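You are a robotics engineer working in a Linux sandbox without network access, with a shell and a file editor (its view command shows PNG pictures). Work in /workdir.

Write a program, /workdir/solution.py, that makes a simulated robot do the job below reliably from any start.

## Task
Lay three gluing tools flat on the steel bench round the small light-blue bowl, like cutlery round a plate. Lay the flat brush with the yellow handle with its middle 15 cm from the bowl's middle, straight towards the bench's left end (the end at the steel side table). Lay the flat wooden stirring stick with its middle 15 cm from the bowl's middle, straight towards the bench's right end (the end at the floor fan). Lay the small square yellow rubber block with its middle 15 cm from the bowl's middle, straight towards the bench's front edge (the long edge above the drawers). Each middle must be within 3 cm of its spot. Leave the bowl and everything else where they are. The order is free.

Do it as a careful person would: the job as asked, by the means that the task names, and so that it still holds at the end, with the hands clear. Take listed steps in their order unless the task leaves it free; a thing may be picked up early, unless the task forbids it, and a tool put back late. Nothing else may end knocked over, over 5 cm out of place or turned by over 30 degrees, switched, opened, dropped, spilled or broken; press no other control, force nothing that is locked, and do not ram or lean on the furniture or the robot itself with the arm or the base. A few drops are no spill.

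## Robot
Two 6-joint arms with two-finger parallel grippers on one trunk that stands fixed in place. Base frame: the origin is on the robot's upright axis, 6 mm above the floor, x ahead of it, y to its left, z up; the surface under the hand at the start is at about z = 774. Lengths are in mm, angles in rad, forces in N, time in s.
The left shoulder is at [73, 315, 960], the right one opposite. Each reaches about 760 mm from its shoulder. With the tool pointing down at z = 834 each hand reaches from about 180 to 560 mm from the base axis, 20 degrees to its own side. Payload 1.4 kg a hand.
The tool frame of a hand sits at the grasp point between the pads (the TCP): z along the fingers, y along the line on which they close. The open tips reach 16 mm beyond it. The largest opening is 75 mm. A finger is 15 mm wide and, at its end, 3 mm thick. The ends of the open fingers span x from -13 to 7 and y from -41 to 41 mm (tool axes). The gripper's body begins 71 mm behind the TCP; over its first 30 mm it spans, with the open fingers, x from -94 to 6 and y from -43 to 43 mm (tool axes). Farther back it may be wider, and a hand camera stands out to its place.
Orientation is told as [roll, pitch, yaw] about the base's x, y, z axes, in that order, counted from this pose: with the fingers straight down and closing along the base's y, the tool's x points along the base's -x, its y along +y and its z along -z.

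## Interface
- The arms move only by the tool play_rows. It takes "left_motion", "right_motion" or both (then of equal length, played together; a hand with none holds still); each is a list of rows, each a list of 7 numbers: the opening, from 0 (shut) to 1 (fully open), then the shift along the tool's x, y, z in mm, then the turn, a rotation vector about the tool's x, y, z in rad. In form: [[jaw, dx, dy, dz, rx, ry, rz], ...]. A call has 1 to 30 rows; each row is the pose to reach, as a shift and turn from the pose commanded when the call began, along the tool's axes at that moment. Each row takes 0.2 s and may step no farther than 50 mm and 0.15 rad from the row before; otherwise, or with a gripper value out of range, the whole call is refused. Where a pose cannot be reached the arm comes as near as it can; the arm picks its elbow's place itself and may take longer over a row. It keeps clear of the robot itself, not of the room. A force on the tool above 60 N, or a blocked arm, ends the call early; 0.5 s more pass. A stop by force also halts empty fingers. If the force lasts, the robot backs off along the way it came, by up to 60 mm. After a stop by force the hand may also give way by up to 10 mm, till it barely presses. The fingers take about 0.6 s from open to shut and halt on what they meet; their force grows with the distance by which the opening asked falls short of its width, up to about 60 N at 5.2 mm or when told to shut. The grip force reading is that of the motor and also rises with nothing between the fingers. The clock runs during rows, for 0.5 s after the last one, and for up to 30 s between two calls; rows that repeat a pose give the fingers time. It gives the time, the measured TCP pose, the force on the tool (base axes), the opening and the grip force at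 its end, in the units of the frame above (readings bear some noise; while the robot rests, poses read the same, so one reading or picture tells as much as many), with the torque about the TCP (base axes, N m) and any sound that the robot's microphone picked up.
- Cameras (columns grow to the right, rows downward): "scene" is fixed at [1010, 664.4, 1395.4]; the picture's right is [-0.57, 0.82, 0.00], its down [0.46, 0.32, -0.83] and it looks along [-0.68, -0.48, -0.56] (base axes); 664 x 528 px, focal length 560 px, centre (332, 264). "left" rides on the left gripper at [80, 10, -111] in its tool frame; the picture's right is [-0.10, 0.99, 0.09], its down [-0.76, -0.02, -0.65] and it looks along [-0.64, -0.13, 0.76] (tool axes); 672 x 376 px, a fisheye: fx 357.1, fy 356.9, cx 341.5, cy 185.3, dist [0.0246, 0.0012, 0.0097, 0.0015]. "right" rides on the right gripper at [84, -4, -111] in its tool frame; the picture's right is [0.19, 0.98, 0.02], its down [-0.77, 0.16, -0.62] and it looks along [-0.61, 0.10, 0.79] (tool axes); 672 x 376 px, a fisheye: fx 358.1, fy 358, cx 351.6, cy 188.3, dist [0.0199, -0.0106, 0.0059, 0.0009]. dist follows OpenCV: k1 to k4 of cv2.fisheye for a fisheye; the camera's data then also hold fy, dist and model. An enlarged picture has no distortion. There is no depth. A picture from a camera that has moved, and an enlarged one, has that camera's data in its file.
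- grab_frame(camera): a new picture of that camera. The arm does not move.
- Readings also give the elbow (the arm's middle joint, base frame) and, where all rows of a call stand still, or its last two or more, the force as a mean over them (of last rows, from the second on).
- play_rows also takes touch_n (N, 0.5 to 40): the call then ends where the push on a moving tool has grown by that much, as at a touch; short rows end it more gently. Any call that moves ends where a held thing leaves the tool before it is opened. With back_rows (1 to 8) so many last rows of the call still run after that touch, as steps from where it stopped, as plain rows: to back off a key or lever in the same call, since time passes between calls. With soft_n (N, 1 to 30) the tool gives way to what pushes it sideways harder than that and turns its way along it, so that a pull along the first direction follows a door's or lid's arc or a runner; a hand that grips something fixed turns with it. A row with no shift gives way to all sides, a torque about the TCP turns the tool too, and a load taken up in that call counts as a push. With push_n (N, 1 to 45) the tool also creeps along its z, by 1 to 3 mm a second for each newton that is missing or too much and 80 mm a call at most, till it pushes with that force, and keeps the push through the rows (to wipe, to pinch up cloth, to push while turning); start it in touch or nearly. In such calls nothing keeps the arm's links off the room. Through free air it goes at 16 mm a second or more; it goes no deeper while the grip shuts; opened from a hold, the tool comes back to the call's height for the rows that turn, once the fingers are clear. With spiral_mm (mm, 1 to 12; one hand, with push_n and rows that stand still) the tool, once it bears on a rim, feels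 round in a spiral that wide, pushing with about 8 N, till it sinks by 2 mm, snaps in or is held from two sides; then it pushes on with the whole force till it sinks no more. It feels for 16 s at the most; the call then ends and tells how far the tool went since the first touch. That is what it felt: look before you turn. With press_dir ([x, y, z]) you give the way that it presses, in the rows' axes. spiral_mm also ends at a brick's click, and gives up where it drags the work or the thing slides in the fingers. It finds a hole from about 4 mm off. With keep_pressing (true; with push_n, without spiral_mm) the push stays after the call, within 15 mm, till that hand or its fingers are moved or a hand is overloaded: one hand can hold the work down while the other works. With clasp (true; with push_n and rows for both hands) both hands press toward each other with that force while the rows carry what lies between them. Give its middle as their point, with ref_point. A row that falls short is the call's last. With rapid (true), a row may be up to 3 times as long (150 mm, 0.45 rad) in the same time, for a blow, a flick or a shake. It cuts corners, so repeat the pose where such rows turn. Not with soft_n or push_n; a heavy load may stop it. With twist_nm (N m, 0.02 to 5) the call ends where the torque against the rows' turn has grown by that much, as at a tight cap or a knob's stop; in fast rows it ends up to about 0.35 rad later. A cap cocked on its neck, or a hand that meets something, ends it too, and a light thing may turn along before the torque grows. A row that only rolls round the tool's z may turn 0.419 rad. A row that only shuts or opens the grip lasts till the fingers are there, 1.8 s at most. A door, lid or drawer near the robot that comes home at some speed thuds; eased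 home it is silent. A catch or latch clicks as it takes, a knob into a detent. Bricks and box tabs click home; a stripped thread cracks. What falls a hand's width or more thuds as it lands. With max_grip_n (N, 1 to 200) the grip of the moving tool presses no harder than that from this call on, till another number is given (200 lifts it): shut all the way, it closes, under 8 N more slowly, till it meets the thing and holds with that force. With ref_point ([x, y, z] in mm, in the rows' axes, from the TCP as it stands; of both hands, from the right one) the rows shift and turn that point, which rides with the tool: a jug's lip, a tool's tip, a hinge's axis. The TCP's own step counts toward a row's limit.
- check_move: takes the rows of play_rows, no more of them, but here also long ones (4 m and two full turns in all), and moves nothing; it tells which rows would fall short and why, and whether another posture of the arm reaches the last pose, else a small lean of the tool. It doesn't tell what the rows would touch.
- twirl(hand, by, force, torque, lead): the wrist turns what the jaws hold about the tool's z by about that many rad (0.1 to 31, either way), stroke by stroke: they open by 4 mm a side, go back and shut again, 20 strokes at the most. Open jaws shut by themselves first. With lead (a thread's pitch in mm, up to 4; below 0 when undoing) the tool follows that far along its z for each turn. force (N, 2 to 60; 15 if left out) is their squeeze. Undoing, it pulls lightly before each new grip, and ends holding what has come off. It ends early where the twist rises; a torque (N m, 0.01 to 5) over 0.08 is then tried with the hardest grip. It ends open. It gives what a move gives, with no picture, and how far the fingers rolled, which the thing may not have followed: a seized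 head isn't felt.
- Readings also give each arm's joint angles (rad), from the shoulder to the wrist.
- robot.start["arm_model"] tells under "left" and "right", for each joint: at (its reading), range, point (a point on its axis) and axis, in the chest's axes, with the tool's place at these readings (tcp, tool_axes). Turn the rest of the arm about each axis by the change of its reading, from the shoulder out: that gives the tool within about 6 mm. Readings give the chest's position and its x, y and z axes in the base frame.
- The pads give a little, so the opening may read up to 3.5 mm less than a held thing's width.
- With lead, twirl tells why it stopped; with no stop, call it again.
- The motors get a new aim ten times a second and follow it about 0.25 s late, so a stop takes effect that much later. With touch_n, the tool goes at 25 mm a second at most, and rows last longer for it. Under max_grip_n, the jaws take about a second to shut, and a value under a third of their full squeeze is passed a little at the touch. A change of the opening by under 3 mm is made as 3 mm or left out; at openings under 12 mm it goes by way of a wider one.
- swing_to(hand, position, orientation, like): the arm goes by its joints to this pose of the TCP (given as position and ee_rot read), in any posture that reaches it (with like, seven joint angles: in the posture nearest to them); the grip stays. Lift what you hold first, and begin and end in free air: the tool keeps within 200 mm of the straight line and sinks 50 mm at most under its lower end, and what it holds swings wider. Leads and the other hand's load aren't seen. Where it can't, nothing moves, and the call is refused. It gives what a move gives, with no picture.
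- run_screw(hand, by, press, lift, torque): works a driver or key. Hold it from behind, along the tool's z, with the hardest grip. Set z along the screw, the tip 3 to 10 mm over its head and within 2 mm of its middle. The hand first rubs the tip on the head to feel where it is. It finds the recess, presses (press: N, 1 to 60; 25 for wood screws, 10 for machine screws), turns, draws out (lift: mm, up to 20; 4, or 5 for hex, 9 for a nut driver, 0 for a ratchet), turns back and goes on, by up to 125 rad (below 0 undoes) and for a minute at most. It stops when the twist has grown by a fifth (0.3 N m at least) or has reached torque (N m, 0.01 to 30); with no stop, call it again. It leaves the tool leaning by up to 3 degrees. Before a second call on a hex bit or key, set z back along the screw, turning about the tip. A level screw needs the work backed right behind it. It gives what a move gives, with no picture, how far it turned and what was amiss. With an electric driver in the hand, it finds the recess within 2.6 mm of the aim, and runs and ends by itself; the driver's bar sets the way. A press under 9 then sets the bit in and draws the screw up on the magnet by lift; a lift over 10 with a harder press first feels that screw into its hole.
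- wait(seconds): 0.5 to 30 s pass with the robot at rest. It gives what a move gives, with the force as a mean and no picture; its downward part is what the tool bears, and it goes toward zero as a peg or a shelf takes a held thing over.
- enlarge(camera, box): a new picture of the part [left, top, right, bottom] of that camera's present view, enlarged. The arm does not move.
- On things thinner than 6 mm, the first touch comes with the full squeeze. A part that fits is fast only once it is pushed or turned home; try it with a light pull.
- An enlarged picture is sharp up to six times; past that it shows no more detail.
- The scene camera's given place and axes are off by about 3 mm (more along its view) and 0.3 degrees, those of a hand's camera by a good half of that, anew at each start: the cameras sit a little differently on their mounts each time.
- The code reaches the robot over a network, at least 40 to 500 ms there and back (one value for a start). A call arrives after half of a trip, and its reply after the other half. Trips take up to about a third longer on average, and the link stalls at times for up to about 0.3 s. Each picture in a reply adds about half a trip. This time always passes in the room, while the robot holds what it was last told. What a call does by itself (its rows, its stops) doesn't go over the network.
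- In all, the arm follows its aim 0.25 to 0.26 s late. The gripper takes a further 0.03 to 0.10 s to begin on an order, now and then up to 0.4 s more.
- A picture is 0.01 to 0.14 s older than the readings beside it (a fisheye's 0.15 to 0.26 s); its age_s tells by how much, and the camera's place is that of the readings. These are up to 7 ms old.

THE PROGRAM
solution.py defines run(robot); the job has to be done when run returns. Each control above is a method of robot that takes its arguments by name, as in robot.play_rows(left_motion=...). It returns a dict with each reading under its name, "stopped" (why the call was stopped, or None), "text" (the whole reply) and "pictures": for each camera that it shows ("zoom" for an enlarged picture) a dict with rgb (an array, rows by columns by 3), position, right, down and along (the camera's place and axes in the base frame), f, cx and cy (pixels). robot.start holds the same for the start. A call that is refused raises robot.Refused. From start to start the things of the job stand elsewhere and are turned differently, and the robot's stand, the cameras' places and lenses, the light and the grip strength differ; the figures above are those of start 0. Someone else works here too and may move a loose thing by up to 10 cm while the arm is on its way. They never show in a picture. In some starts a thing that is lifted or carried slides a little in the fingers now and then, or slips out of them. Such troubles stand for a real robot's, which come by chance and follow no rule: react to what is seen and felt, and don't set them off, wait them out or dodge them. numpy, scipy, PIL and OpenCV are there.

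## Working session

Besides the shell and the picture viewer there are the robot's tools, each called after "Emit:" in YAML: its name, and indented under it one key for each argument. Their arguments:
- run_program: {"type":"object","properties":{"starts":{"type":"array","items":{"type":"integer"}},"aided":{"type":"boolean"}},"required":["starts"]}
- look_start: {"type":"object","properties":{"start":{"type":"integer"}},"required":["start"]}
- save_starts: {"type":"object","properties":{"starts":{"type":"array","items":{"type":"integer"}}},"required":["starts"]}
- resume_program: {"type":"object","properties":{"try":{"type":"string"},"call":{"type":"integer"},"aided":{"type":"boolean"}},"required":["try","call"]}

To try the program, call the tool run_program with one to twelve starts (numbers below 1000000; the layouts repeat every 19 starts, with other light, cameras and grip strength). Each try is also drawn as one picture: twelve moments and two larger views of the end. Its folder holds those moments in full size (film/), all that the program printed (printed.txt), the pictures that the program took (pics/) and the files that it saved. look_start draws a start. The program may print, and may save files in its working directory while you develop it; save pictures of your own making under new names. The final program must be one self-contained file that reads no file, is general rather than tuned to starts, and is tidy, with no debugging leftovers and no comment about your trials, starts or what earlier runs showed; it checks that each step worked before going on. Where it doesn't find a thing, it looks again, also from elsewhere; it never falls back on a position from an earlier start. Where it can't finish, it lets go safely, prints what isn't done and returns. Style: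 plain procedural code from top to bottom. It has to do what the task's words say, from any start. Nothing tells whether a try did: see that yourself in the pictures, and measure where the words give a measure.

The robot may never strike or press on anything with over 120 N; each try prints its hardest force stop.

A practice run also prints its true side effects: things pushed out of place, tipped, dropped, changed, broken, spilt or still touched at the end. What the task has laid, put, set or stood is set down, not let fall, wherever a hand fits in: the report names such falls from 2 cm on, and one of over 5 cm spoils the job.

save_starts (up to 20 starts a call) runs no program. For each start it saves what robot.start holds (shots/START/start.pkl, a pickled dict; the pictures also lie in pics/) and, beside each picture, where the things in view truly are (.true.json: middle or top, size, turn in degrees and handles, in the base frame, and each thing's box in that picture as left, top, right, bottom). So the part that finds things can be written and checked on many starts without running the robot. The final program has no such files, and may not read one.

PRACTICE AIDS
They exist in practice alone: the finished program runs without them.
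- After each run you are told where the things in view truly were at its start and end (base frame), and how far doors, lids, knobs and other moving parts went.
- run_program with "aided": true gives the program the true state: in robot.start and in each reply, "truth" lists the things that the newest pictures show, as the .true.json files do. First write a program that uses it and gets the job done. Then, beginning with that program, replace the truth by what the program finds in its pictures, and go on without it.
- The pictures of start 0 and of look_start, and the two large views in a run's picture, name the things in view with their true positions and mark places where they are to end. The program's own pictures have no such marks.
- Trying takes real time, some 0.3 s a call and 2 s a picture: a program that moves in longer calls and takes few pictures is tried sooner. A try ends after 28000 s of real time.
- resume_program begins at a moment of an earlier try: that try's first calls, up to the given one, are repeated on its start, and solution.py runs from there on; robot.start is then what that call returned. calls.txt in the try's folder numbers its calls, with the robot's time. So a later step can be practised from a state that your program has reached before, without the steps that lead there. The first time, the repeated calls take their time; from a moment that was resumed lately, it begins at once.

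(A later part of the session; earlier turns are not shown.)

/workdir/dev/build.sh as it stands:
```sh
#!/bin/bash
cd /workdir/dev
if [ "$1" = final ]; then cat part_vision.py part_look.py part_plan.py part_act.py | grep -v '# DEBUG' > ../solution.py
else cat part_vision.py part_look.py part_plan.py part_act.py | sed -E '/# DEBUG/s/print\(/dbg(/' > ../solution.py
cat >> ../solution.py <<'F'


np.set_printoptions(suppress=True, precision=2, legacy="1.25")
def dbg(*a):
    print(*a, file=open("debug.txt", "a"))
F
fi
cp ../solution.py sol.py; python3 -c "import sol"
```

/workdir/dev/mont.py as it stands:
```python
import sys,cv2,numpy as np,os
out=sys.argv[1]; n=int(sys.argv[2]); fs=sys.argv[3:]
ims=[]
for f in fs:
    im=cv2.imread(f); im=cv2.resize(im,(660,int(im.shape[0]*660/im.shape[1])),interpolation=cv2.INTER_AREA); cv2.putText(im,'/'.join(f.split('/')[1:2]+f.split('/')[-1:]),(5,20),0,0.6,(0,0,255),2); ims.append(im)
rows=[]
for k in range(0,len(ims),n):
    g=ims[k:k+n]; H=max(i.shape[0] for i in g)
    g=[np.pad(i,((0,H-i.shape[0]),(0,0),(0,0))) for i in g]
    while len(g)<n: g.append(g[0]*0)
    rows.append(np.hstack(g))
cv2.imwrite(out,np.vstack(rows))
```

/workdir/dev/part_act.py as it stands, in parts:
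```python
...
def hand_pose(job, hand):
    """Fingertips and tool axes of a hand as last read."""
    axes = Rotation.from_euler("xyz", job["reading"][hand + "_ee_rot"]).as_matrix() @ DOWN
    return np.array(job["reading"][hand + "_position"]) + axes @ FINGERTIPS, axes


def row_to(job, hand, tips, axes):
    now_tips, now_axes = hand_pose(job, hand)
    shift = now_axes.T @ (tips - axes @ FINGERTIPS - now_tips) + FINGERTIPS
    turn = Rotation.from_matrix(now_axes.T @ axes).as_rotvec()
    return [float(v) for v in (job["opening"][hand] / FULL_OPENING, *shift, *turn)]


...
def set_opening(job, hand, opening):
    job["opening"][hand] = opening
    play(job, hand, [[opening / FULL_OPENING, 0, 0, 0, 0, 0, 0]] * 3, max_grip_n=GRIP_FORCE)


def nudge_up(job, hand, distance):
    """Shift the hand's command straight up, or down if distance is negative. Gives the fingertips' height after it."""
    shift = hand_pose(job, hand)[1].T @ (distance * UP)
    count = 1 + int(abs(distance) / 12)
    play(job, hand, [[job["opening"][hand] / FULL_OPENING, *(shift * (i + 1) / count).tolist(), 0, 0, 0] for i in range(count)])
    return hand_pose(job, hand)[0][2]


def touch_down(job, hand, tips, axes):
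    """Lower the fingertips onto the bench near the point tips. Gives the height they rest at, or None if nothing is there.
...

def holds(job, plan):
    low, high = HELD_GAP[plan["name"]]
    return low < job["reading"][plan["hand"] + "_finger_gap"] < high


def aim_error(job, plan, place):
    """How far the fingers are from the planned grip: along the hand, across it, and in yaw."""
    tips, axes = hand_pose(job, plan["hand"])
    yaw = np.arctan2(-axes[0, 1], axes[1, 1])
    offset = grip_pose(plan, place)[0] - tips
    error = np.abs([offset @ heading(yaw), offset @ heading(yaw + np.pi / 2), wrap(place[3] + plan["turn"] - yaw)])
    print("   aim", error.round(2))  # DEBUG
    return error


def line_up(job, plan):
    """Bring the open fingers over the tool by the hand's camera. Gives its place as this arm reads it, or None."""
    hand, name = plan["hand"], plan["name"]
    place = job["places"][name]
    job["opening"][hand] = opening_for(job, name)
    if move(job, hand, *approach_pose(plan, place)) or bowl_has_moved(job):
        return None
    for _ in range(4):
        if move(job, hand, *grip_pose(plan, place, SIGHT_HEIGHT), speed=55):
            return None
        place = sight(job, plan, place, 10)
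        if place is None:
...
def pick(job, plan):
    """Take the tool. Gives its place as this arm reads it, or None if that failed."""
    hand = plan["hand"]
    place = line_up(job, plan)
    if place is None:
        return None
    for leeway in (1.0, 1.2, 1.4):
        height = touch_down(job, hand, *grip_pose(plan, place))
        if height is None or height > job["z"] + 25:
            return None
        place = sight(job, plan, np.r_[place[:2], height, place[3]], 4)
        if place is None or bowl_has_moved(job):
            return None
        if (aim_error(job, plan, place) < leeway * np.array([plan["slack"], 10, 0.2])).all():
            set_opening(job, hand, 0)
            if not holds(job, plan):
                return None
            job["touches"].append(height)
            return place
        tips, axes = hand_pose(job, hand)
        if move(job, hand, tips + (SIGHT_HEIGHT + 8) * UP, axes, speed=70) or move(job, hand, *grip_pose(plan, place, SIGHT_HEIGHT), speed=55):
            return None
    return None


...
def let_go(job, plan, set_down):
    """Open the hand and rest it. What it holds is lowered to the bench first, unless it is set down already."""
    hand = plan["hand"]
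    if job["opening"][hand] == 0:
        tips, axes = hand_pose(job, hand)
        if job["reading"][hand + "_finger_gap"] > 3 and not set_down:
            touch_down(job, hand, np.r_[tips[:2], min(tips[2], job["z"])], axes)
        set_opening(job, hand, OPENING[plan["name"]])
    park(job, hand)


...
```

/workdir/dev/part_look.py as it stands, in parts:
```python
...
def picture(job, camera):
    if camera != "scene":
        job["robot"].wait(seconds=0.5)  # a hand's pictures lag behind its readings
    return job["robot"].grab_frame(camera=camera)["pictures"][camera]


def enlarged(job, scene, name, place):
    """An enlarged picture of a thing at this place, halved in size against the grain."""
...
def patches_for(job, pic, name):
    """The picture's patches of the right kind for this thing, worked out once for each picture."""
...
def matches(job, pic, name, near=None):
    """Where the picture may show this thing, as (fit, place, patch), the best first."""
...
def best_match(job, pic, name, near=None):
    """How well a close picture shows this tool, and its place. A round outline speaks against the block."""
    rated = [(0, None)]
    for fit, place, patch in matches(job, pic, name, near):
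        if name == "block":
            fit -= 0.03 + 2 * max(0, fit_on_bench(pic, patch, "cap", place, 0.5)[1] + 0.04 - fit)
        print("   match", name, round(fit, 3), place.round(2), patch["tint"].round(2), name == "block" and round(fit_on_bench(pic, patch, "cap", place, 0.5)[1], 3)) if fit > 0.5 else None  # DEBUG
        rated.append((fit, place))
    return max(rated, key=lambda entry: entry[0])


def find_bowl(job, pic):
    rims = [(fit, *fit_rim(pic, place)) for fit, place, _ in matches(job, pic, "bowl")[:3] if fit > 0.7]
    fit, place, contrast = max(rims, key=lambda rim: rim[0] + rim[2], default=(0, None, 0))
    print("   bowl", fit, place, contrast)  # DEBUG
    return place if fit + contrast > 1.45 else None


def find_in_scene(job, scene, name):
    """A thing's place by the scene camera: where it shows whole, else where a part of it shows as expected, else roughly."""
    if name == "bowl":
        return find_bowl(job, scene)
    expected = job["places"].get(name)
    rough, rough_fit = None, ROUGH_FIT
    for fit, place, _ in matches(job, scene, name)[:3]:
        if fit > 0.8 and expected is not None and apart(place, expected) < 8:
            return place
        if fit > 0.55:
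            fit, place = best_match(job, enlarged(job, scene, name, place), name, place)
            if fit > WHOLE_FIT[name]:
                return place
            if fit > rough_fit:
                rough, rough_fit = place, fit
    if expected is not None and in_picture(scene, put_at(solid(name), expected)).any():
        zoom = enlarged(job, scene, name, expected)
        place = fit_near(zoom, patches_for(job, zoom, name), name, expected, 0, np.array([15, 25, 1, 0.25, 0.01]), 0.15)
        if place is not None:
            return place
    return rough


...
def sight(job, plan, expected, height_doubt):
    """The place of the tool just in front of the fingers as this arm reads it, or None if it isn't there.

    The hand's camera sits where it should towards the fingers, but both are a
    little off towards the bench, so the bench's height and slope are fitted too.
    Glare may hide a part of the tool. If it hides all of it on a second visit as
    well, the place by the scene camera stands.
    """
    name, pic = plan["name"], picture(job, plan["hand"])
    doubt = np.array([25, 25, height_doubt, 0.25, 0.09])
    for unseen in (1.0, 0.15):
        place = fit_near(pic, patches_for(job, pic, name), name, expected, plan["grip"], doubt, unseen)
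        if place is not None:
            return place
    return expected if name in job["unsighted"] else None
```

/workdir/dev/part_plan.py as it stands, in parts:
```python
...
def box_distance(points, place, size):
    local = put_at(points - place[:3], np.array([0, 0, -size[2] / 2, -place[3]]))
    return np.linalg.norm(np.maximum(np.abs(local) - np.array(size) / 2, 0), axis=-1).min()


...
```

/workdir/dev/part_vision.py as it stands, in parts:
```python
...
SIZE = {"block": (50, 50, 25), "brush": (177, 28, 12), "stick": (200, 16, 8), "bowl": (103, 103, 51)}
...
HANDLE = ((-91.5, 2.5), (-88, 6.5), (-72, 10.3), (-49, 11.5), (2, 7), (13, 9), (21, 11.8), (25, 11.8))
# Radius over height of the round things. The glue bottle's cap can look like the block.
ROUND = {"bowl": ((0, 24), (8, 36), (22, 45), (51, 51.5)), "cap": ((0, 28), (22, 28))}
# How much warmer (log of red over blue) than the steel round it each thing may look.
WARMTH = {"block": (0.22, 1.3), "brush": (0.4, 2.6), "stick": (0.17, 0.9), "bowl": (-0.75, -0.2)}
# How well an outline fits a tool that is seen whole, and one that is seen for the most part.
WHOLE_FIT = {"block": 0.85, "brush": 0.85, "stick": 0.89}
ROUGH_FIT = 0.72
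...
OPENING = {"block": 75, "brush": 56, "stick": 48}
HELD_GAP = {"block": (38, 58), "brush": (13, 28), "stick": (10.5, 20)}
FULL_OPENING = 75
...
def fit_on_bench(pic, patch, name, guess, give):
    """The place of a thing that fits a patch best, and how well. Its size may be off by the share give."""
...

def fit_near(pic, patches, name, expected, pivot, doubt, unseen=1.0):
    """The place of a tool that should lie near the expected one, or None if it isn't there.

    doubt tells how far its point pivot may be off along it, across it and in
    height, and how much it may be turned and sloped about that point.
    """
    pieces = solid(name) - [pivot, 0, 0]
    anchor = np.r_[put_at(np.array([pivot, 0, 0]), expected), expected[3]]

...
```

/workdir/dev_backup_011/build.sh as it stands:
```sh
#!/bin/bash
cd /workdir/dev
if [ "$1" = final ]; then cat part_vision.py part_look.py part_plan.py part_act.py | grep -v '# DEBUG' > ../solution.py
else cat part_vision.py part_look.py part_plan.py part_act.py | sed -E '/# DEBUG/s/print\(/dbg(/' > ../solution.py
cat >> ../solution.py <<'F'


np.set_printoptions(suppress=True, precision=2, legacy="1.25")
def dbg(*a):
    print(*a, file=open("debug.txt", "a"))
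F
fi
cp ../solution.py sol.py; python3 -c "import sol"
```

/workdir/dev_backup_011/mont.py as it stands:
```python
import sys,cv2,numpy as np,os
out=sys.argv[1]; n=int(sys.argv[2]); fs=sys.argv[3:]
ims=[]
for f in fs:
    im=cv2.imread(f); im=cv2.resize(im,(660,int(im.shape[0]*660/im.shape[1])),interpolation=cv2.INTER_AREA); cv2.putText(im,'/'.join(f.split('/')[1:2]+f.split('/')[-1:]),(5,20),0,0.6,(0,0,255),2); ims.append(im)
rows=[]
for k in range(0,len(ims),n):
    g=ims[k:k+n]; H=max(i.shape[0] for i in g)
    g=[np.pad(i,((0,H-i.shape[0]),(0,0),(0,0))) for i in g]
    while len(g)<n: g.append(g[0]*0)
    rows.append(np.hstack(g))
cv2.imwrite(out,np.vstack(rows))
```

```bash
cd /workdir/runs/015_start37 && awk '/plan.*stick/{c++} c>=1' debug.txt | cut -c1-200 | head -90; ls pics/*.png | tail -12; cd ..; grep -h -A3 "shift" 01[1-5]*/debug.txt | grep -E "^ +[0-9]" | awk '{print $(NF-1)}' | sort -n | awk '{printf "%d\n",$1}' | uniq -c
```

```text
   plan {'name': 'stick', 'hand': 'left', 'turn': 0, 'lean': 0.59, 'grip': -45, 'slack': 20, 'end': array([587.67, -56.29, 776.42,  -0.13]), 'cost': 11.85}
   check every row is in reach
       184.3 left [482.  245.3 881.3] [-0.003, -0.599, 0.07] [3.4, -0.2, 1.4] 47.9  []
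   bowl 0.9687035846651152 [579.35  93.29 776.42   2.06] 0.7812641863421727
       186.8 left [504.1 242.5 815.9] [-0.002, -0.592, 0.071] [-6.2, 0.9, 0.8] 47.9  []
   near stick 0.956 [11.25 -5.47 -4.87  0.01 -0.01] [ 0.44  0.26 -0.09] 1.0
   near stick 0.961 [15.51 -5.67 -7.81  0.01 -0.  ] [ 0.47  0.29 -0.06] 1.0
   near stick 0.938 [ 21.13  -5.92 -10.84   0.01  -0.  ] [0.56 0.39 0.04] 1.0
   near stick 0.926 [22.8  -5.9  -9.01  0.01 -0.02] [0.59 0.43 0.08] 1.0
   aim [19.47  3.99  0.  ]
       190.9 left [521.5 239.7 777.1] [0.0, -0.588, 0.07] [-5.2, -0.7, 2.0] 47.9  []
       191.7 left [521.5 239.6 776.7] [0.0, -0.588, 0.07] [-7.0, 0.6, 5.1] 47.9  []
       192.5 left [521.8 239.7 776.1] [0.0, -0.588, 0.07] [-9.4, 0.5, 8.3] 47.9  []
       193.2 left [521.7 239.7 776.6] [0.0, -0.588, 0.07] [-6.7, 1.9, 4.0] 47.9  []
   near stick 0.938 [-2.05 -0.8  -5.53  0.    0.01] [ 0.34  0.18 -0.15] 1.0
   near stick 0.951 [-3.05 -0.72 -5.37  0.   -0.  ] [ 0.33  0.18 -0.15] 1.0
   near stick 0.823 [ 8.02 -0.92 -6.38 -0.   -0.02] [ 0.48  0.33 -0.03] 1.0
   bowl 0.9685021058384767 [577.94  93.35 776.42   2.04] 0.777220317771744
   aim [0.89 0.73 0.  ]
       197.8 left [526.2 239.9 776.8] [0.003, -0.598, 0.068] [-2.4, -0.3, 2.4] 14.8  []
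   shift [12.83 -5.22 -0.33  0.  ]
       199.0 left [521.6 240.6 805.4] [0.009, -0.576, 0.065] [3.6, 0.2, -3.0] 14.8  []
       200.4 left [510.2 239.6 859.2] [-0.002, -0.598, 0.065] [7.4, -2.1, -1.0] 14.8  []
       205.3 left [541.1 -54.3 866.6] [-0.009, -0.604, -0.13] [-10.9, 10.9, -1.6] 14.8  []
       207.1 left [555.4 -56.  796.2] [0.007, -0.588, -0.134] [-9.8, 7.5, 0.1] 14.8  []
       208.4 left [564.1 -58.3 779.6] [0.004, -0.6, -0.138] [-7.2, 5.2, 0.8] 14.8  []
       209.2 left [565.6 -59.7 779.3] [-0.002, -0.607, -0.136] [-6.7, 4.4, 1.9] 14.8  []
       210.1 left [568.2 -61.9 779.8] [-0.012, -0.62, -0.129] [3.2, -2.4, 2.9] 14.8  []
       210.9 left [567.1 -60.8 779.6] [-0.007, -0.611, -0.133] [-7.9, 5.1, -0.3] 14.8  []
       213.1 left [566.2 -63.1 780.6] [-0.014, -0.612, -0.133] [-1.6, 1.7, -0.9] 47.9  []
       214.6 left [564.2 -59.  814.2] [0.0, -0.592, -0.139] [-9.1, 6.5, -0.3] 47.9  []
       215.8 left [544.2 -57.1 868.3] [-0.003, -0.602, -0.143] [-6.8, 7.0, -1.7] 47.9  []
       219.2 left [261.4 129.8 965.2] [0.003, -0.122, -0.687] [3.5, -2.7, 1.2] 74.9  []
   bowl 0.9636880719755023 [578.05  92.76 776.25   2.18] 0.7726854147400778
   survey scene bowl [578.05  92.76 776.25   2.18]
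   survey scene block [432.36  82.5  776.25   0.04]
   survey scene brush [428.22 341.65 776.25   0.48]
   match stick 0.809 [608.71 -67.31 776.25   2.99] [ 0.03 -0.15 -0.54] False
   near stick 0.971 [ 5.1  -7.79 -0.1  -0.02  0.  ] [ 0.03 -0.14 -0.54] 0.15
   near stick 0.97 [ 5.71 -7.7  -0.06 -0.02 -0.  ] [ 0.03 -0.14 -0.54] 0.15
   survey scene stick [591.69 -64.69 776.42  -0.15]
STATE 776.2523179680004 {'bowl': [578.05, 92.76, 776.25, 2.18], 'block': [432.36, 82.5, 776.25, 0.04], 'stick': [591.69, -64.69, 776.42, -0.15], 'brush': [428.22, 341.65, 776.25, 0.48]} {'block': 4.0,
   plan {'name': 'brush', 'hand': 'left', 'turn': 0, 'lean': 0.31, 'grip': -48, 'slack': 15, 'end': array([568.11, 242.43, 776.25,   0.07]), 'cost': 1.3}
   check every row is in reach
       225.5 left [357.2 302.3 877.8] [0.0, -0.314, 0.462] [-2.6, -0.7, -0.3] 55.8  []
   bowl 0.96269641501357 [577.39  93.36 776.25   2.14] 0.8170470432906415
       228.1 left [384.3 322.4 818.2] [0.0, -0.319, 0.488] [-0.2, -0.9, 2.1] 55.8  []
   near brush 0.962 [-4.69  6.16 -6.78  0.02 -0.01] [ 0.   -0.   -0.52] 1.0
   near brush 0.939 [-4.02  6.15 -6.05  0.02 -0.03] [ 0.   -0.   -0.47] 1.0
   near brush 0.891 [ 3.08  6.31 -8.54  0.01 -0.07] [ 0.   -0.   -0.41] 1.0
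   near brush 0.655 [-2.55  6.22 -9.24  0.02  0.  ] [ 0.   -0.02 -0.66] 1.0
   near brush 0.717 [-1.47  6.3  -9.13  0.02 -0.02] [ 0.   -0.   -0.56] 1.0
   near brush 0.962 [-3.64  6.18 -6.59  0.02 -0.02] [ 0.   -0.   -0.51] 1.0
   near brush 0.701 [  0.61   6.05 -10.66   0.02  -0.02] [ 0.   -0.01 -0.61] 1.0
   aim [4.84 2.97 0.01]
       232.4 left [379.2 322.6 776.6] [0.002, -0.311, 0.499] [1.0, -1.1, 1.4] 55.8  []
       233.2 left [379.6 322.8 775.3] [0.002, -0.311, 0.499] [-1.9, -1.8, 5.0] 55.8  []
       234.0 left [379.6 322.8 774.9] [0.002, -0.311, 0.499] [-3.5, -0.8, 10.3] 55.8  []
       234.8 left [379.6 322.5 775.4] [0.002, -0.311, 0.499] [-0.2, -0.1, 4.6] 55.8  []
   near brush 0.919 [ 0.01 -1.21 -5.17  0.   -0.03] [ 0.32  0.22 -0.95] 1.0
   near brush 0.869 [-0.96 -1.47 -4.4  -0.   -0.04] [ 0.27  0.21 -0.92] 1.0
   near brush 0.679 [-1.71 -1.72 -5.13 -0.01 -0.11] [ 0.25  0.17 -0.61] 1.0
   near brush 0.922 [ 0.47 -1.29 -4.77  0.   -0.03] [ 0.32  0.22 -0.96] 1.0
   near brush 0.699 [-29.63  -0.1    3.73  -0.02   0.1 ] [ 0.24  0.06 -0.51] 1.0
   bowl 0.964575451868876 [577.33  93.33 776.25   2.11] 0.8295261205917661
   aim [0.21 0.64 0.  ]
       239.4 left [378.1 325.9 775. ] [0.016, -0.314, 0.501] [-1.3, 0.7, 3.3] 22.3  []
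   shift [-6.5   3.35 -1.38  0.  ]
       240.6 left [373.8 323.8 807.8] [0.017, -0.292, 0.499] [-0.9, 0.1, -3.5] 22.3  []
       242.6 left [424.  239.  816.9] [-0.009, -0.335, 0.079] [-3.8, 0.7, 0.0] 22.3  []
       244.6 left [514.8 238.3 811.3] [0.0, -0.316, 0.061] [-7.4, 0.9, -0.2] 22.3  []
       245.6 left [517.7 241.8 798.6] [0.0, -0.323, 0.061] [-1.1, 0.5, 2.0] 22.3  []
       247.2 left [513.9 242.8 775.2] [0.002, -0.312, 0.066] [-3.7, 0.7, 3.2] 22.3  []
       247.9 left [513.9 243.1 775.1] [0.002, -0.312, 0.066] [0.9, -0.1, 3.5] 22.3  []
       248.7 left [514.  243.  774.8] [0.002, -0.312, 0.066] [-2.3, -0.1, 8.0] 22.3  []
       249.5 left [514.  243.  775.4] [0.002, -0.312, 0.066] [2.7, -0.2, 3.3] 22.3  []
       251.3 left [514.6 238.1 776.6] [-0.016, -0.314, 0.066] [0.9, -0.9, 0.9] 56.2  []
       252.8 left [507.4 241.9 804.3] [-0.006, -0.283, 0.068] [-0.3, -0.5, -2.8] 56.5  []
       254.0 left [491.2 239.3 878.8] [-0.011, -0.328, 0.065] [5.7, -0.5, -0.1] 56.5  []
       256.2 left [322.  296.3 966.4] [0.003, -0.107, 0.009] [-0.8, -0.7, -0.6] 74.9  []
   bowl 0.9646975740740646 [577.65  93.5  776.09   1.92] 0.8246960363609782
   survey scene bowl [577.65  93.5  776.09   1.92]
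   survey scene block [432.67  82.9  776.09   0.06]
   survey scene brush [564.41 242.89 776.09   0.02]
   match stick 0.814 [610.1  -67.35 776.09   2.99] [-0.1  -0.28 -0.68] False
   near stick 0.976 [ 6.78 -0.08 -0.06 -0.    0.  ] [-0.11 -0.28 -0.68] 0.15
   near stick 0.976 [ 6.    0.03 -0.    0.    0.  ] [-0.11 -0.28 -0.68] 0.15
   survey scene stick [597.63 -65.58 776.42  -0.15]
STATE 776.0871721836261 {'bowl': [577.65, 93.5, 776.09, 1.92], 'block': [432.67, 82.9, 776.09, 0.06], 'stick': [597.63, -65.58, 776.42, -0.15], 'brush': [564.41, 242.89, 776.09, 0.02]} {'block': 4.7, 
pics/180_left.png
pics/181_scene.png
pics/197_scene.png
pics/198_zoom.png
pics/199_zoom.png
pics/202_scene.png
pics/205_left.png
pics/211_left.png
pics/212_scene.png
pics/227_scene.png
pics/228_zoom.png
pics/229_zoom.png
      5 0
     54 14
     69 15
      6 20
     12 21
     75 22
     16 23
      3 44
     45 45
     75 46
      1 55
      2 56
```

```bash
cd /workdir/runs/015_start37 && python3 ../../dev/mont.py /tmp/m.png 2 pics/227_scene.png pics/228_zoom.png; head -60 debug.txt | cut -c1-200 | grep -v "^      "
```

```text
   bowl 0.970588210284525 [581.37  91.02 780.     2.08] 0.7286351634301044
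   survey scene bowl [581.37  91.02 780.     2.08]
   edge 3.8000000000000016 316.12421957607205 499.11658180877566
   survey scene block None
   survey scene brush None
   survey scene stick None
   survey scene block None
   survey scene brush None
   survey scene stick None
   survey scene block None
   survey scene brush None
   survey scene stick None
   bowl 0 None 0
   match block 0.944 [357.97 143.03 780.     0.47] [0.61 0.64 0.23] 0.867
   from hand block [357.97 143.03 780.     0.47] 55 None
   survey left block [357.97 143.03 780.     0.47]
   bowl 0 None 0
   survey left brush None
   bowl 0 None 0
   match stick 0.952 [ 416.65 -128.84  780.      3.08] [0.4  0.38 0.15] False
   from hand stick [ 416.65 -128.84  780.      3.08] 55 None
   survey left stick [ 416.65 -128.84  780.      3.08]
   survey scene brush None
   bowl 0.7603064007958948 [545.75  72.51 780.     1.15] 0.7872860653041989
   match brush 0.701 [812.24 571.85 780.     0.74] [ 0.07  0.01 -0.34] False
   match brush 0.667 [759.55 579.84 780.     1.52] [ 0.63  0.47 -0.15] False
   match brush 0.569 [ 798.5  -707.51  780.      2.49] [0.58 0.38 0.13] False
   match brush 0.545 [395.65 134.14 780.     0.48] [-0.43 -0.57 -0.86] False
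   match brush 0.534 [748.43 507.45 780.     4.37] [1.21 1.06 0.29] False
   survey right brush None
   survey scene brush None
   bowl 0.7425729579182132 [551.59 105.36 780.     0.65] 0.7839780550256376
   match brush 0.797 [ 452.23 -134.3   780.      6.22] [0.57 0.44 0.14] False
   match brush 0.756 [777.65 544.14 780.     4.22] [ 0.15  0.09 -0.29] False
   match brush 0.695 [ 376.4  -129.31  780.      3.09] [0.67 0.53 0.2 ] False
   match brush 0.646 [ 421.86 -129.8   780.      6.23] [0.66 0.52 0.17] False
   from hand brush [ 482.01 -148.64  780.      6.22] 30 None
   survey left brush [ 482.01 -148.64  780.      6.22]
STATE 780 {'bowl': [581.37, 91.02, 780.0, 2.08], 'block': [357.97, 143.03, 780.0, 0.47], 'stick': [416.65, -128.84, 780.0, 3.08], 'brush': [482.01, -148.64, 780.0, 6.22]} {'block': 96.3, 'brush': 399.
   plan {'name': 'block', 'hand': 'left', 'turn': 4.71, 'lean': 0.31, 'grip': 0, 'slack': 13, 'end': array([431.7 ,  81.08, 780.  ,  -4.65]), 'cost': 4.44}
   check every row is in reach
   bowl 0.9694965189431692 [580.34  91.13 780.     2.15] 0.8881513489088495
   near block 0.932 [  4.07 -15.96 -10.7   -0.02  -0.  ] [ 0.62  0.48 -0.07] 1.0
   near block 0.899 [  3.97 -14.76  -9.74  -0.01  -0.  ] [ 0.59  0.46 -0.08] 1.0
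   near block 0.944 [  4.93 -15.88 -10.9    0.02   0.02] [ 0.64  0.49 -0.07] 1.0
   near block 0.853 [ 4.38 -6.94 -3.89  0.03  0.02] [ 0.55  0.42 -0.09] 1.0
   near block 0.828 [ 4.55 -6.38 -3.84  0.07  0.03] [ 0.52  0.4  -0.1 ] 1.0
   near block 0.952 [  4.79 -19.29 -13.12   0.01   0.02] [ 0.66  0.49 -0.07] 1.0
   near block 0.715 [  4.74 -34.58 -12.5   -0.     0.01] [ 0.55  0.42 -0.01] 1.0
   aim [21.1   6.92  0.02]
```

View /tmp/m.png

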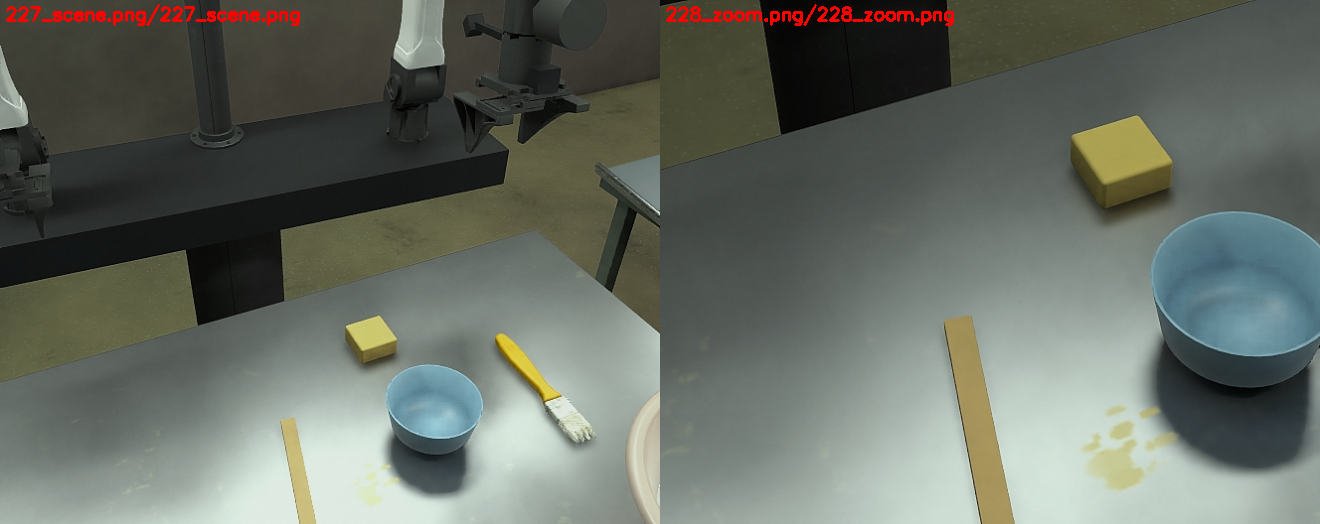

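```bash
cd /workdir/dev && python3 - <<'E'
import re
def sub(f,a,b):
    s=open(f).read(); assert s.count(a)==1,(f,a,s.count(a)); open(f,'w').write(s.replace(a,b))
sub('part_vision.py','HELD_GAP = {"block": (38, 58), "brush": (13, 28), "stick": (10.5, 20)}','HELD_GAP = {"block": (38, 57), "brush": (17, 26), "stick": (10.5, 18)}')
sub('part_vision.py','''# Radius over height of the round things. The glue bottle's cap can look like the block.
''','''# Radius over height of the bowl and of the glue bottle's yellow cap.
''')
sub('part_vision.py','''# How well an outline fits''','''LOOKALIKE = {"block": "cap", "brush": "stick", "stick": "brush"}
# How well an outline fits''')
sub('part_vision.py','def fit_near(pic, patches, name, expected, pivot, doubt, unseen=1.0):','def fit_near(pic, patches, name, expected, pivot, doubt, unseen):')
sub('part_look.py','''    """How well a close picture shows this tool, and its place. A round outline speaks against the block."""
    rated = [(0, None)]
    for fit, place, patch in matches(job, pic, name, near):
        if name == "block":
            fit -= 0.03 + 2 * max(0, fit_on_bench(pic, patch, "cap", place, 0.5)[1] + 0.04 - fit)
''','''    """How well a close picture shows this tool, and its place. An outline that suits its lookalike speaks against it."""
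    rival = LOOKALIKE[name]
    rated = [(0, None)]
    for fit, place, patch in matches(job, pic, name, near):
        if name == "block":
            fit -= 0.03 + 2 * max(0, fit_on_bench(pic, patch, rival, place, 0.5)[1] + 0.04 - fit)
        elif ROUGH_FIT < fit < WHOLE_FIT[name] and any(other_fit > fit and box_distance(place[:3], other, SIZE[rival]) < 5
                                                       for other_fit, other, _ in matches(job, pic, rival, place)):
            print("   lookalike", name, fit, place)  # DEBUG
            continue
''')
sub('part_look.py','''def find_bowl(job, pic):''','''def find_near(job, pic, name, expected, pivot, doubt):
    """A tool's place near the expected one: by its whole outline, else by the part that glare and other things leave."""
    for unseen in (1.0, 0.15):
        place = fit_near(pic, patches_for(job, pic, name), name, expected, pivot, np.array(doubt), unseen)
        if place is not None:
            return place
    return None


def find_bowl(job, pic):''')
sub('part_look.py','''        zoom = enlarged(job, scene, name, expected)
        place = fit_near(zoom, patches_for(job, zoom, name), name, expected, 0, np.array([15, 25, 1, 0.25, 0.01]), 0.15)
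''','''        place = find_near(job, enlarged(job, scene, name, expected), name, expected, 0, (20, 25, 1, 0.25, 0.01))
''')
sub('part_look.py','''    Glare may hide a part of the tool. If it hides all of it on a second visit as
    well, the place by the scene camera stands.
    """
    name, pic = plan["name"], picture(job, plan["hand"])
    doubt = np.array([25, 25, height_doubt, 0.25, 0.09])
    for unseen in (1.0, 0.15):
        place = fit_near(pic, patches_for(job, pic, name), name, expected, plan["grip"], doubt, unseen)
        if place is not None:
            return place
    return expected if name in job["unsighted"] else None
''','''    If glare hides the tool on a second visit as well, the place by the scene camera stands.
    """
    name = plan["name"]
    place = find_near(job, picture(job, plan["hand"]), name, expected, plan["grip"], (25, 25, height_doubt, 0.25, 0.09))
    return expected if place is None and name in job["unsighted"] else place
''')
sub('part_act.py','''def holds(job, plan):
    low, high = HELD_GAP[plan["name"]]
    return low < job["reading"][plan["hand"] + "_finger_gap"] < high
''','''def holds(job, plan):
    low, high = HELD_GAP[plan["name"]]
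    return low < finger_gap(job, plan["hand"]) < high


def shut(job, plan):
    """Shut the fingers, which rest on the bench round the tool. True if they hold it.

    A fingertip that hangs over the bench's edge may catch on it. It comes free as
    the hand eases up, and the grip is then taken anew, down on the bench.
    """
    hand, widest = plan["hand"], HELD_GAP[plan["name"]][1]
    resting = hand_pose(job, hand)
    set_opening(job, hand, 0)
    raised = 0
    while finger_gap(job, hand) > widest and raised < 18:
        nudge_up(job, hand, 3)
        set_opening(job, hand, 0)
        raised += 3
    if raised and holds(job, plan):
        print("RESEAT", raised)  # DEBUG
        set_opening(job, hand, widest + 4)
        touch_down(job, hand, *resting)
        set_opening(job, hand, 0)
    return holds(job, plan)
''')
sub('part_act.py','''            set_opening(job, hand, 0)
            if not holds(job, plan):
                return None
''','''            if not shut(job, plan):
                return None
''')
sub('part_act.py','''def row_to(job''','''def finger_gap(job, hand):
    return job["reading"][hand + "_finger_gap"]


def row_to(job''')
sub('part_act.py','''job["reading"][hand + "_finger_gap"] > 3''','''finger_gap(job, hand) > 3''')
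E
./build.sh; cd ..; grep -h -B8 -A3 "shift" runs/01[1-5]*/debug.txt | grep -B10 -E " 5[56]\.[0-9] +[a-z\[]" | grep -A4 -B3 shift | cut -c1-200 | grep -B6 -A2 -E "\] 5[56]" | head -5; grep -l -E "XXXX" runs/*/debug.txt; for f in runs/01[1-5]*/debug.txt; do grep -A3 shift $f | grep -E "^ +[0-9]" | awk -v f=$f '$(NF-1)>50{print f, $0}'; done
```

```text
   aim [6.89 0.02 0.  ]
   bowl 0.9600880834958475 [515.73 572.85 788.11   2.13] 0.9370004751497407
       57.7 left [229.7 694.3 790.7] [0.0, -0.319, 1.19] [0.3, 0.9, 2.2] 22.4  []
   shift [-9.57 19.78  2.1   0.  ]
       59.0 left [228.4 687.8 819.5] [0.005, -0.288, 1.187] [1.9, 3.5, -2.9] 22.4  []
runs/013_start1014/debug.txt        61.4 left [289.8 650.9 826.3] [0.01, -0.305, 0.866] [-1.2, 0.7, 0.0] 0.0 stopped in row 6 (left hand): the held thing left the tool; the commanded pose is now the  []
runs/013_start1014/debug.txt        63.0 left [289.9 650.9 826.4] [0.01, -0.305, 0.866] [0.1, -0.8, -0.5] 55.9  []
runs/015_start45/debug.txt        198.5 left [299.  618.5 819. ] [-0.01, -0.295, 0.74] [1.1, 0.0, 1.0] 0.0 stopped in row 3 (left hand): the held thing left the tool; the commanded pose is now the  []
runs/015_start45/debug.txt        200.5 left [298.5 618.8 819. ] [-0.01, -0.295, 0.742] [-0.3, -1.2, -0.9] 56.2  []
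runs/015_start45/debug.txt        201.8 left [297.  615.9 827.5] [-0.014, -0.277, 0.742] [0.9, -0.9, -2.5] 56.2  []
```

```bash
cd /workdir/dev && sed -i 's/"block": (38, 57)/"block": (38, 55)/' part_vision.py && ./build.sh && tail -5 ../solution.py
```

```text
np.set_printoptions(suppress=True, precision=2, legacy="1.25")
def dbg(*a):
    print(*a, file=open("debug.txt", "a"))
```

Emit:
run_program:
  starts: [42,4,23,61,80,118,137,156,12,19,20,37]
  aided: false

```text
start 42: the program ran to its end; ended at 160 s after 121 calls; force stops 0; side effects: none; picture: runs/016_start42/film.png
truly, at the start (base frame, mm): glue brush middle [341.0, 479.0, 782.0], turned -5.0 degrees; gluing bench middle [767.0, -116.0, 386.0], turned -86.0 degrees; stirring stick middle [367.0, -288.0, 780.0], turned -30.0 degrees; crepe rubber block middle [270.0, 231.0, 788.0], turned 110.0 degrees; small blue bowl middle [536.0, 66.0, 801.0], turned -86.0 degrees
truly, at the end (base frame, mm): glue brush middle [526.0, 229.0, 782.0], turned 2.0 degrees; gluing bench middle [767.0, -116.0, 386.0], turned -86.0 degrees; stirring stick middle [551.0, -79.0, 780.0], turned 4.0 degrees; crepe rubber block middle [384.0, 59.0, 788.0], turned -173.0 degrees; small blue bowl middle [536.0, 66.0, 801.0], turned -86.0 degrees; blue foam offcut middle [565.0, -407.0, 778.0]; screw cap middle [695.0, -284.0, 979.0], turned 27.0 degrees; bottle of glue middle [695.0, -284.0, 880.0], turned 27.0 degrees; top drawer middle [393.0, -477.0, 645.0], slid to 0.0 (shut 0.0, open 360.0)
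truly, parts that move: top drawer slides from 0 (shut) to 360 (open) mm: 0 at the start, 0 to 0 on the way, 0 at the end; middle drawer slides from 0 (shut) to 360 (open) mm: 0 at the start, 0 to 0 on the way, 0 at the end
Done: the block lies 2 mm from its spot.
Done: the brush lies 11 mm from its spot.
Done: the stick lies 8 mm from its spot.

start 4: the program ran to its end; ended at 119 s after 92 calls; force stops 0; side effects: none; picture: runs/016_start4/film.png
truly, at the start (base frame, mm): glue brush middle [341.0, 479.0, 782.0], turned -5.0 degrees; gluing bench middle [767.0, -116.0, 386.0], turned -86.0 degrees; stirring stick middle [367.0, -288.0, 780.0], turned -30.0 degrees; crepe rubber block middle [270.0, 231.0, 788.0], turned 110.0 degrees; small blue bowl middle [536.0, 66.0, 801.0], turned -86.0 degrees
truly, at the end (base frame, mm): glue brush middle [535.0, 229.0, 782.0], turned 6.0 degrees; gluing bench middle [767.0, -116.0, 386.0], turned -86.0 degrees; stirring stick middle [556.0, -83.0, 780.0], turned 5.0 degrees; crepe rubber block middle [389.0, 65.0, 788.0], turned -172.0 degrees; small blue bowl middle [536.0, 66.0, 801.0], turned -86.0 degrees; blue foam offcut middle [565.0, -407.0, 778.0]; screw cap middle [695.0, -284.0, 979.0], turned 27.0 degrees; bottle of glue middle [695.0, -284.0, 880.0], turned 27.0 degrees; top drawer middle [393.0, -477.0, 645.0], slid to 0.0 (shut 0.0, open 360.0)
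truly, parts that move: top drawer slides from 0 (shut) to 360 (open) mm: 0 at the start, 0 to 0 on the way, 0 at the end; middle drawer slides from 0 (shut) to 360 (open) mm: 0 at the start, 0 to 0 on the way, 0 at the end
Done: the block lies 10 mm from its spot.
Done: the brush lies 12 mm from its spot.
Done: the stick lies 4 mm from its spot.

start 23: the program ran to its end; ended at 169 s after 122 calls; force stops 0; side effects: none; picture: runs/016_start23/film.png
truly, at the start (base frame, mm): glue brush middle [341.0, 479.0, 782.0], turned -5.0 degrees; gluing bench middle [767.0, -116.0, 386.0], turned -86.0 degrees; stirring stick middle [367.0, -288.0, 780.0], turned -30.0 degrees; crepe rubber block middle [270.0, 231.0, 788.0], turned 110.0 degrees; open upper on the side table middle [358.0, 746.0, 796.0]; small blue bowl middle [536.0, 66.0, 801.0], turned -86.0 degrees
truly, at the end (base frame, mm): glue brush middle [531.0, 219.0, 782.0], turned 8.0 degrees; gluing bench middle [767.0, -116.0, 386.0], turned -86.0 degrees; stirring stick middle [553.0, -75.0, 780.0], turned 4.0 degrees; crepe rubber block middle [388.0, 63.0, 788.0], turned -173.0 degrees; small blue bowl middle [536.0, 66.0, 801.0], turned -86.0 degrees; blue foam offcut middle [565.0, -407.0, 778.0]; screw cap middle [695.0, -284.0, 979.0], turned 27.0 degrees; bottle of glue middle [695.0, -284.0, 880.0], turned 27.0 degrees; top drawer middle [393.0, -477.0, 645.0], slid to 0.0 (shut 0.0, open 360.0)
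truly, parts that move: top drawer slides from 0 (shut) to 360 (open) mm: 0 at the start, 0 to 0 on the way, 0 at the end; middle drawer slides from 0 (shut) to 360 (open) mm: 0 at the start, 0 to 0 on the way, 0 at the end
Done: the block lies 6 mm from its spot.
Done: the brush lies 6 mm from its spot.
Done: the stick lies 10 mm from its spot.

start 61: the program ran to its end; ended at 219 s after 148 calls; force stops 0; side effects: none; picture: runs/016_start61/film.png
truly, at the start (base frame, mm): glue brush middle [341.0, 479.0, 782.0], turned -5.0 degrees; gluing bench middle [767.0, -116.0, 386.0], turned -86.0 degrees; stirring stick middle [367.0, -288.0, 780.0], turned -30.0 degrees; crepe rubber block middle [270.0, 231.0, 788.0], turned 110.0 degrees; small blue bowl middle [536.0, 66.0, 801.0], turned -86.0 degrees
truly, at the end (base frame, mm): glue brush middle [528.0, 220.0, 782.0], turned 9.0 degrees; gluing bench middle [767.0, -116.0, 386.0], turned -86.0 degrees; stirring stick middle [552.0, -87.0, 780.0], turned 5.0 degrees; crepe rubber block middle [388.0, 52.0, 788.0], turned -175.0 degrees; small blue bowl middle [536.0, 66.0, 801.0], turned -86.0 degrees; blue foam offcut middle [565.0, -407.0, 778.0]; screw cap middle [695.0, -285.0, 979.0], turned 27.0 degrees; bottle of glue middle [695.0, -285.0, 880.0], turned 27.0 degrees; top drawer middle [393.0, -477.0, 645.0], slid to 0.0 (shut 0.0, open 360.0)
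truly, parts that move: top drawer slides from 0 (shut) to 360 (open) mm: 0 at the start, 0 to 0 on the way, 0 at the end; middle drawer slides from 0 (shut) to 360 (open) mm: 0 at the start, 0 to 0 on the way, 0 at the end
Done: the block lies 3 mm from its spot.
Done: the brush lies 6 mm from its spot.
Done: the stick lies 7 mm from its spot.

start 80: the program ran to its end; ended at 167 s after 98 calls; force stops 0; side effects: none; picture: runs/016_start80/film.png
truly, at the start (base frame, mm): glue brush middle [341.0, 479.0, 782.0], turned -5.0 degrees; gluing bench middle [767.0, -116.0, 386.0], turned -86.0 degrees; stirring stick middle [367.0, -288.0, 780.0], turned -30.0 degrees; crepe rubber block middle [270.0, 231.0, 788.0], turned 110.0 degrees; small blue bowl middle [536.0, 66.0, 801.0], turned -86.0 degrees; screw cap middle [695.0, -285.0, 979.0], turned 27.0 degrees; bottle of glue middle [695.0, -285.0, 880.0], turned 27.0 degrees; blue foam offcut middle [565.0, -407.0, 778.0]
truly, at the end (base frame, mm): glue brush middle [527.0, 229.0, 782.0], turned 6.0 degrees; gluing bench middle [767.0, -116.0, 386.0], turned -86.0 degrees; stirring stick middle [553.0, -80.0, 780.0], turned 5.0 degrees; crepe rubber block middle [391.0, 61.0, 788.0], turned -172.0 degrees; small blue bowl middle [536.0, 66.0, 801.0], turned -86.0 degrees; blue foam offcut middle [565.0, -407.0, 778.0]; screw cap middle [695.0, -285.0, 979.0], turned 27.0 degrees; bottle of glue middle [695.0, -285.0, 880.0], turned 27.0 degrees; top drawer middle [393.0, -477.0, 645.0], slid to 0.0 (shut 0.0, open 360.0)
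truly, parts that move: top drawer slides from 0 (shut) to 360 (open) mm: 0 at the start, 0 to 0 on the way, 0 at the end; middle drawer slides from 0 (shut) to 360 (open) mm: 0 at the start, 0 to 0 on the way, 0 at the end
Done: the block lies 8 mm from its spot.
Done: the brush lies 14 mm from its spot.
Done: the stick lies 10 mm from its spot.

start 118: the program ran to its end; ended at 135 s after 95 calls; force stops 0; side effects: none; picture: runs/016_start118/film.png
truly, at the start (base frame, mm): glue brush middle [341.0, 479.0, 782.0], turned -5.0 degrees; gluing bench middle [767.0, -116.0, 386.0], turned -86.0 degrees; stirring stick middle [367.0, -288.0, 780.0], turned -30.0 degrees; crepe rubber block middle [270.0, 231.0, 788.0], turned 110.0 degrees; small blue bowl middle [536.0, 66.0, 801.0], turned -86.0 degrees; pink glue basin middle [740.0, 376.0, 833.0], turned -86.0 degrees
truly, at the end (base frame, mm): glue brush middle [522.0, 228.0, 782.0], turned 6.0 degrees; gluing bench middle [767.0, -116.0, 386.0], turned -86.0 degrees; stirring stick middle [551.0, -82.0, 780.0], turned 5.0 degrees; crepe rubber block middle [383.0, 63.0, 788.0], turned -173.0 degrees; small blue bowl middle [536.0, 66.0, 801.0], turned -86.0 degrees; blue foam offcut middle [565.0, -407.0, 778.0]; screw cap middle [695.0, -284.0, 979.0], turned 27.0 degrees; bottle of glue middle [695.0, -284.0, 880.0], turned 27.0 degrees; top drawer middle [393.0, -477.0, 645.0], slid to 0.0 (shut 0.0, open 360.0)
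truly, parts that move: top drawer slides from 0 (shut) to 360 (open) mm: 0 at the start, 0 to 0 on the way, 0 at the end; middle drawer slides from 0 (shut) to 360 (open) mm: 0 at the start, 0 to 0 on the way, 0 at the end
Done: the block lies 9 mm from its spot.
Done: the brush lies 14 mm from its spot.
Done: the stick lies 7 mm from its spot.

start 137: the program ran to its end; ended at 187 s after 123 calls; force stops 0; side effects: none; picture: runs/016_start137/film.png
truly, at the start (base frame, mm): glue brush middle [341.0, 479.0, 782.0], turned -5.0 degrees; gluing bench middle [767.0, -116.0, 386.0], turned -86.0 degrees; stirring stick middle [367.0, -288.0, 780.0], turned -30.0 degrees; crepe rubber block middle [270.0, 231.0, 788.0], turned 110.0 degrees; small blue bowl middle [536.0, 66.0, 801.0], turned -86.0 degrees
truly, at the end (base frame, mm): glue brush middle [530.0, 219.0, 782.0], turned 10.0 degrees; gluing bench middle [767.0, -116.0, 386.0], turned -86.0 degrees; stirring stick middle [550.0, -82.0, 780.0], turned 5.0 degrees; crepe rubber block middle [385.0, 63.0, 788.0], turned -172.0 degrees; small blue bowl middle [536.0, 66.0, 801.0], turned -86.0 degrees; blue foam offcut middle [565.0, -407.0, 778.0]; screw cap middle [695.0, -284.0, 979.0], turned 27.0 degrees; bottle of glue middle [695.0, -284.0, 880.0], turned 27.0 degrees; top drawer middle [393.0, -477.0, 645.0], slid to 0.0 (shut 0.0, open 360.0)
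truly, parts that move: top drawer slides from 0 (shut) to 360 (open) mm: 0 at the start, 0 to 0 on the way, 0 at the end; middle drawer slides from 0 (shut) to 360 (open) mm: 0 at the start, 0 to 0 on the way, 0 at the end
Done: the block lies 9 mm from its spot.
Done: the brush lies 5 mm from its spot.
Done: the stick lies 6 mm from its spot.

start 156: the program ran to its end; ended at 176 s after 125 calls; force stops 0; side effects: none; picture: runs/016_start156/film.png
truly, at the start (base frame, mm): glue brush middle [341.0, 479.0, 782.0], turned -5.0 degrees; gluing bench middle [767.0, -116.0, 386.0], turned -86.0 degrees; stirring stick middle [367.0, -288.0, 780.0], turned -30.0 degrees; crepe rubber block middle [270.0, 231.0, 788.0], turned 110.0 degrees; open upper on the side table middle [358.0, 746.0, 796.0]; small blue bowl middle [536.0, 66.0, 801.0], turned -86.0 degrees; screw cap middle [695.0, -284.0, 979.0], turned 27.0 degrees; bottle of glue middle [695.0, -284.0, 880.0], turned 27.0 degrees; blue foam offcut middle [565.0, -407.0, 778.0]
truly, at the end (base frame, mm): glue brush middle [531.0, 220.0, 782.0], turned 7.0 degrees; gluing bench middle [767.0, -116.0, 386.0], turned -86.0 degrees; stirring stick middle [549.0, -86.0, 780.0], turned 5.0 degrees; crepe rubber block middle [384.0, 61.0, 788.0], turned -171.0 degrees; small blue bowl middle [536.0, 66.0, 801.0], turned -86.0 degrees; blue foam offcut middle [565.0, -407.0, 778.0]; screw cap middle [695.0, -284.0, 979.0], turned 27.0 degrees; bottle of glue middle [695.0, -284.0, 880.0], turned 27.0 degrees; top drawer middle [393.0, -477.0, 645.0], slid to 0.0 (shut 0.0, open 360.0)
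truly, parts that move: top drawer slides from 0 (shut) to 360 (open) mm: 0 at the start, 0 to 0 on the way, 0 at the end; middle drawer slides from 0 (shut) to 360 (open) mm: 0 at the start, 0 to 0 on the way, 0 at the end
Done: the block lies 5 mm from its spot.
Done: the brush lies 3 mm from its spot.
Done: the stick lies 2 mm from its spot.

start 12: the program ran to its end; ended at 206 s after 148 calls; force stops 0; side effects: none; picture: runs/016_start12/film.png
truly, at the start (base frame, mm): glue brush middle [598.0, 325.0, 783.0], turned -4.0 degrees; gluing bench middle [795.0, -318.0, 387.0], turned -96.0 degrees; stirring stick middle [411.0, -275.0, 781.0], turned -20.0 degrees; crepe rubber block middle [344.0, 120.0, 789.0], turned 145.0 degrees; open upper on the side table middle [540.0, 602.0, 797.0]; small blue bowl middle [606.0, -24.0, 802.0], turned -96.0 degrees
truly, at the end (base frame, mm): glue brush middle [627.0, 123.0, 783.0], turned -6.0 degrees; gluing bench middle [795.0, -318.0, 387.0], turned -96.0 degrees; stirring stick middle [593.0, -176.0, 781.0], turned -7.0 degrees; crepe rubber block middle [461.0, -4.0, 789.0], turned 176.0 degrees; small blue bowl middle [606.0, -24.0, 802.0], turned -96.0 degrees
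truly, parts that move: top drawer slides from 0 (shut) to 360 (open) mm: 0 at the start, 0 to 0 on the way, 0 at the end
The stick didn't get to its spot in the fingers.
Done: the block lies 6 mm from its spot.
Done: the brush lies 2 mm from its spot.
Done: the stick lies 2 mm from its spot.

start 19: the program ran to its end; ended at 120 s after 92 calls; force stops 0; side effects: none; picture: runs/016_start19/film.png
truly, at the start (base frame, mm): glue brush middle [520.0, 412.0, 780.0], turned -7.0 degrees; gluing bench middle [813.0, -203.0, 384.0], turned -91.0 degrees; stirring stick middle [480.0, -243.0, 778.0], turned -6.0 degrees; crepe rubber block middle [422.0, 274.0, 786.0], turned -51.0 degrees; open upper on the side table middle [478.0, 691.0, 794.0]; small blue bowl middle [570.0, 104.0, 799.0], turned -91.0 degrees
truly, at the end (base frame, mm): glue brush middle [579.0, 255.0, 780.0], turned -2.0 degrees; gluing bench middle [813.0, -203.0, 384.0], turned -91.0 degrees; stirring stick middle [575.0, -47.0, 778.0], turned -1.0 degrees; crepe rubber block middle [421.0, 110.0, 786.0], turned -93.0 degrees; small blue bowl middle [570.0, 104.0, 799.0], turned -91.0 degrees; screw cap middle [656.0, -378.0, 977.0], turned 14.0 degrees; bottle of glue middle [656.0, -378.0, 878.0], turned 14.0 degrees; blue foam offcut middle [586.0, -476.0, 776.0]
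truly, parts that move: top drawer slides from 0 (shut) to 360 (open) mm: 0 at the start, 0 to 0 on the way, 0 at the end; middle drawer slides from 0 (shut) to 360 (open) mm: 0 at the start, 0 to 0 on the way, 0 at the end
Done: the block lies 1 mm from its spot.
Done: the brush lies 4 mm from its spot.
Done: the stick lies 8 mm from its spot.

start 20: the program ran to its end; ended at 161 s after 133 calls; force stops 0; side effects: none; picture: runs/016_start20/film.png
truly, at the start (base frame, mm): glue brush middle [380.0, 462.0, 781.0], turned 24.0 degrees; gluing bench middle [826.0, -121.0, 385.0], turned -84.0 degrees; stirring stick middle [463.0, -427.0, 779.0], turned -10.0 degrees; crepe rubber block middle [296.0, 229.0, 788.0], turned 103.0 degrees; small blue bowl middle [540.0, 30.0, 801.0], turned -84.0 degrees
truly, at the end (base frame, mm): glue brush middle [533.0, 179.0, 781.0], turned 7.0 degrees; gluing bench middle [826.0, -121.0, 385.0], turned -84.0 degrees; stirring stick middle [559.0, -117.0, 779.0], turned 14.0 degrees; crepe rubber block middle [388.0, 5.0, 788.0], turned 95.0 degrees; small blue bowl middle [540.0, 30.0, 801.0], turned -84.0 degrees; blue foam offcut middle [634.0, -420.0, 778.0]
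truly, parts that move: top drawer slides from 0 (shut) to 360 (open) mm: 0 at the start, 0 to 0 on the way, 0 at the end; middle drawer slides from 0 (shut) to 360 (open) mm: 0 at the start, 0 to 0 on the way, 0 at the end
Done: the block lies 11 mm from its spot.
Done: the brush lies 1 mm from its spot.
Done: the stick lies 1 mm from its spot.

start 37: the program ran to its end; ended at 122 s after 95 calls; force stops 0; side effects: none; picture: runs/016_start37/film.png
truly, at the start (base frame, mm): glue brush middle [419.0, 341.0, 780.0], turned 28.0 degrees; gluing bench middle [848.0, -184.0, 384.0], turned -86.0 degrees; stirring stick middle [428.0, -162.0, 778.0], turned -5.0 degrees; crepe rubber block middle [367.0, 131.0, 787.0], turned 27.0 degrees; small blue bowl middle [570.0, 94.0, 799.0], turned -86.0 degrees; open upper on the side table middle [440.0, 679.0, 795.0]
truly, at the end (base frame, mm): glue brush middle [561.0, 244.0, 780.0], turned 3.0 degrees; gluing bench middle [848.0, -184.0, 384.0], turned -86.0 degrees; stirring stick middle [587.0, -51.0, 778.0], turned 4.0 degrees; crepe rubber block middle [417.0, 81.0, 787.0], turned 94.0 degrees; small blue bowl middle [570.0, 94.0, 799.0], turned -86.0 degrees; open upper on the side table middle [440.0, 679.0, 795.0]
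truly, parts that move: top drawer slides from 0 (shut) to 360 (open) mm: 0 at the start, 0 to 0 on the way, 0 at the end
Done: the block lies 4 mm from its spot.
Done: the brush lies 1 mm from its spot.
Done: the stick lies 5 mm from its spot.
```

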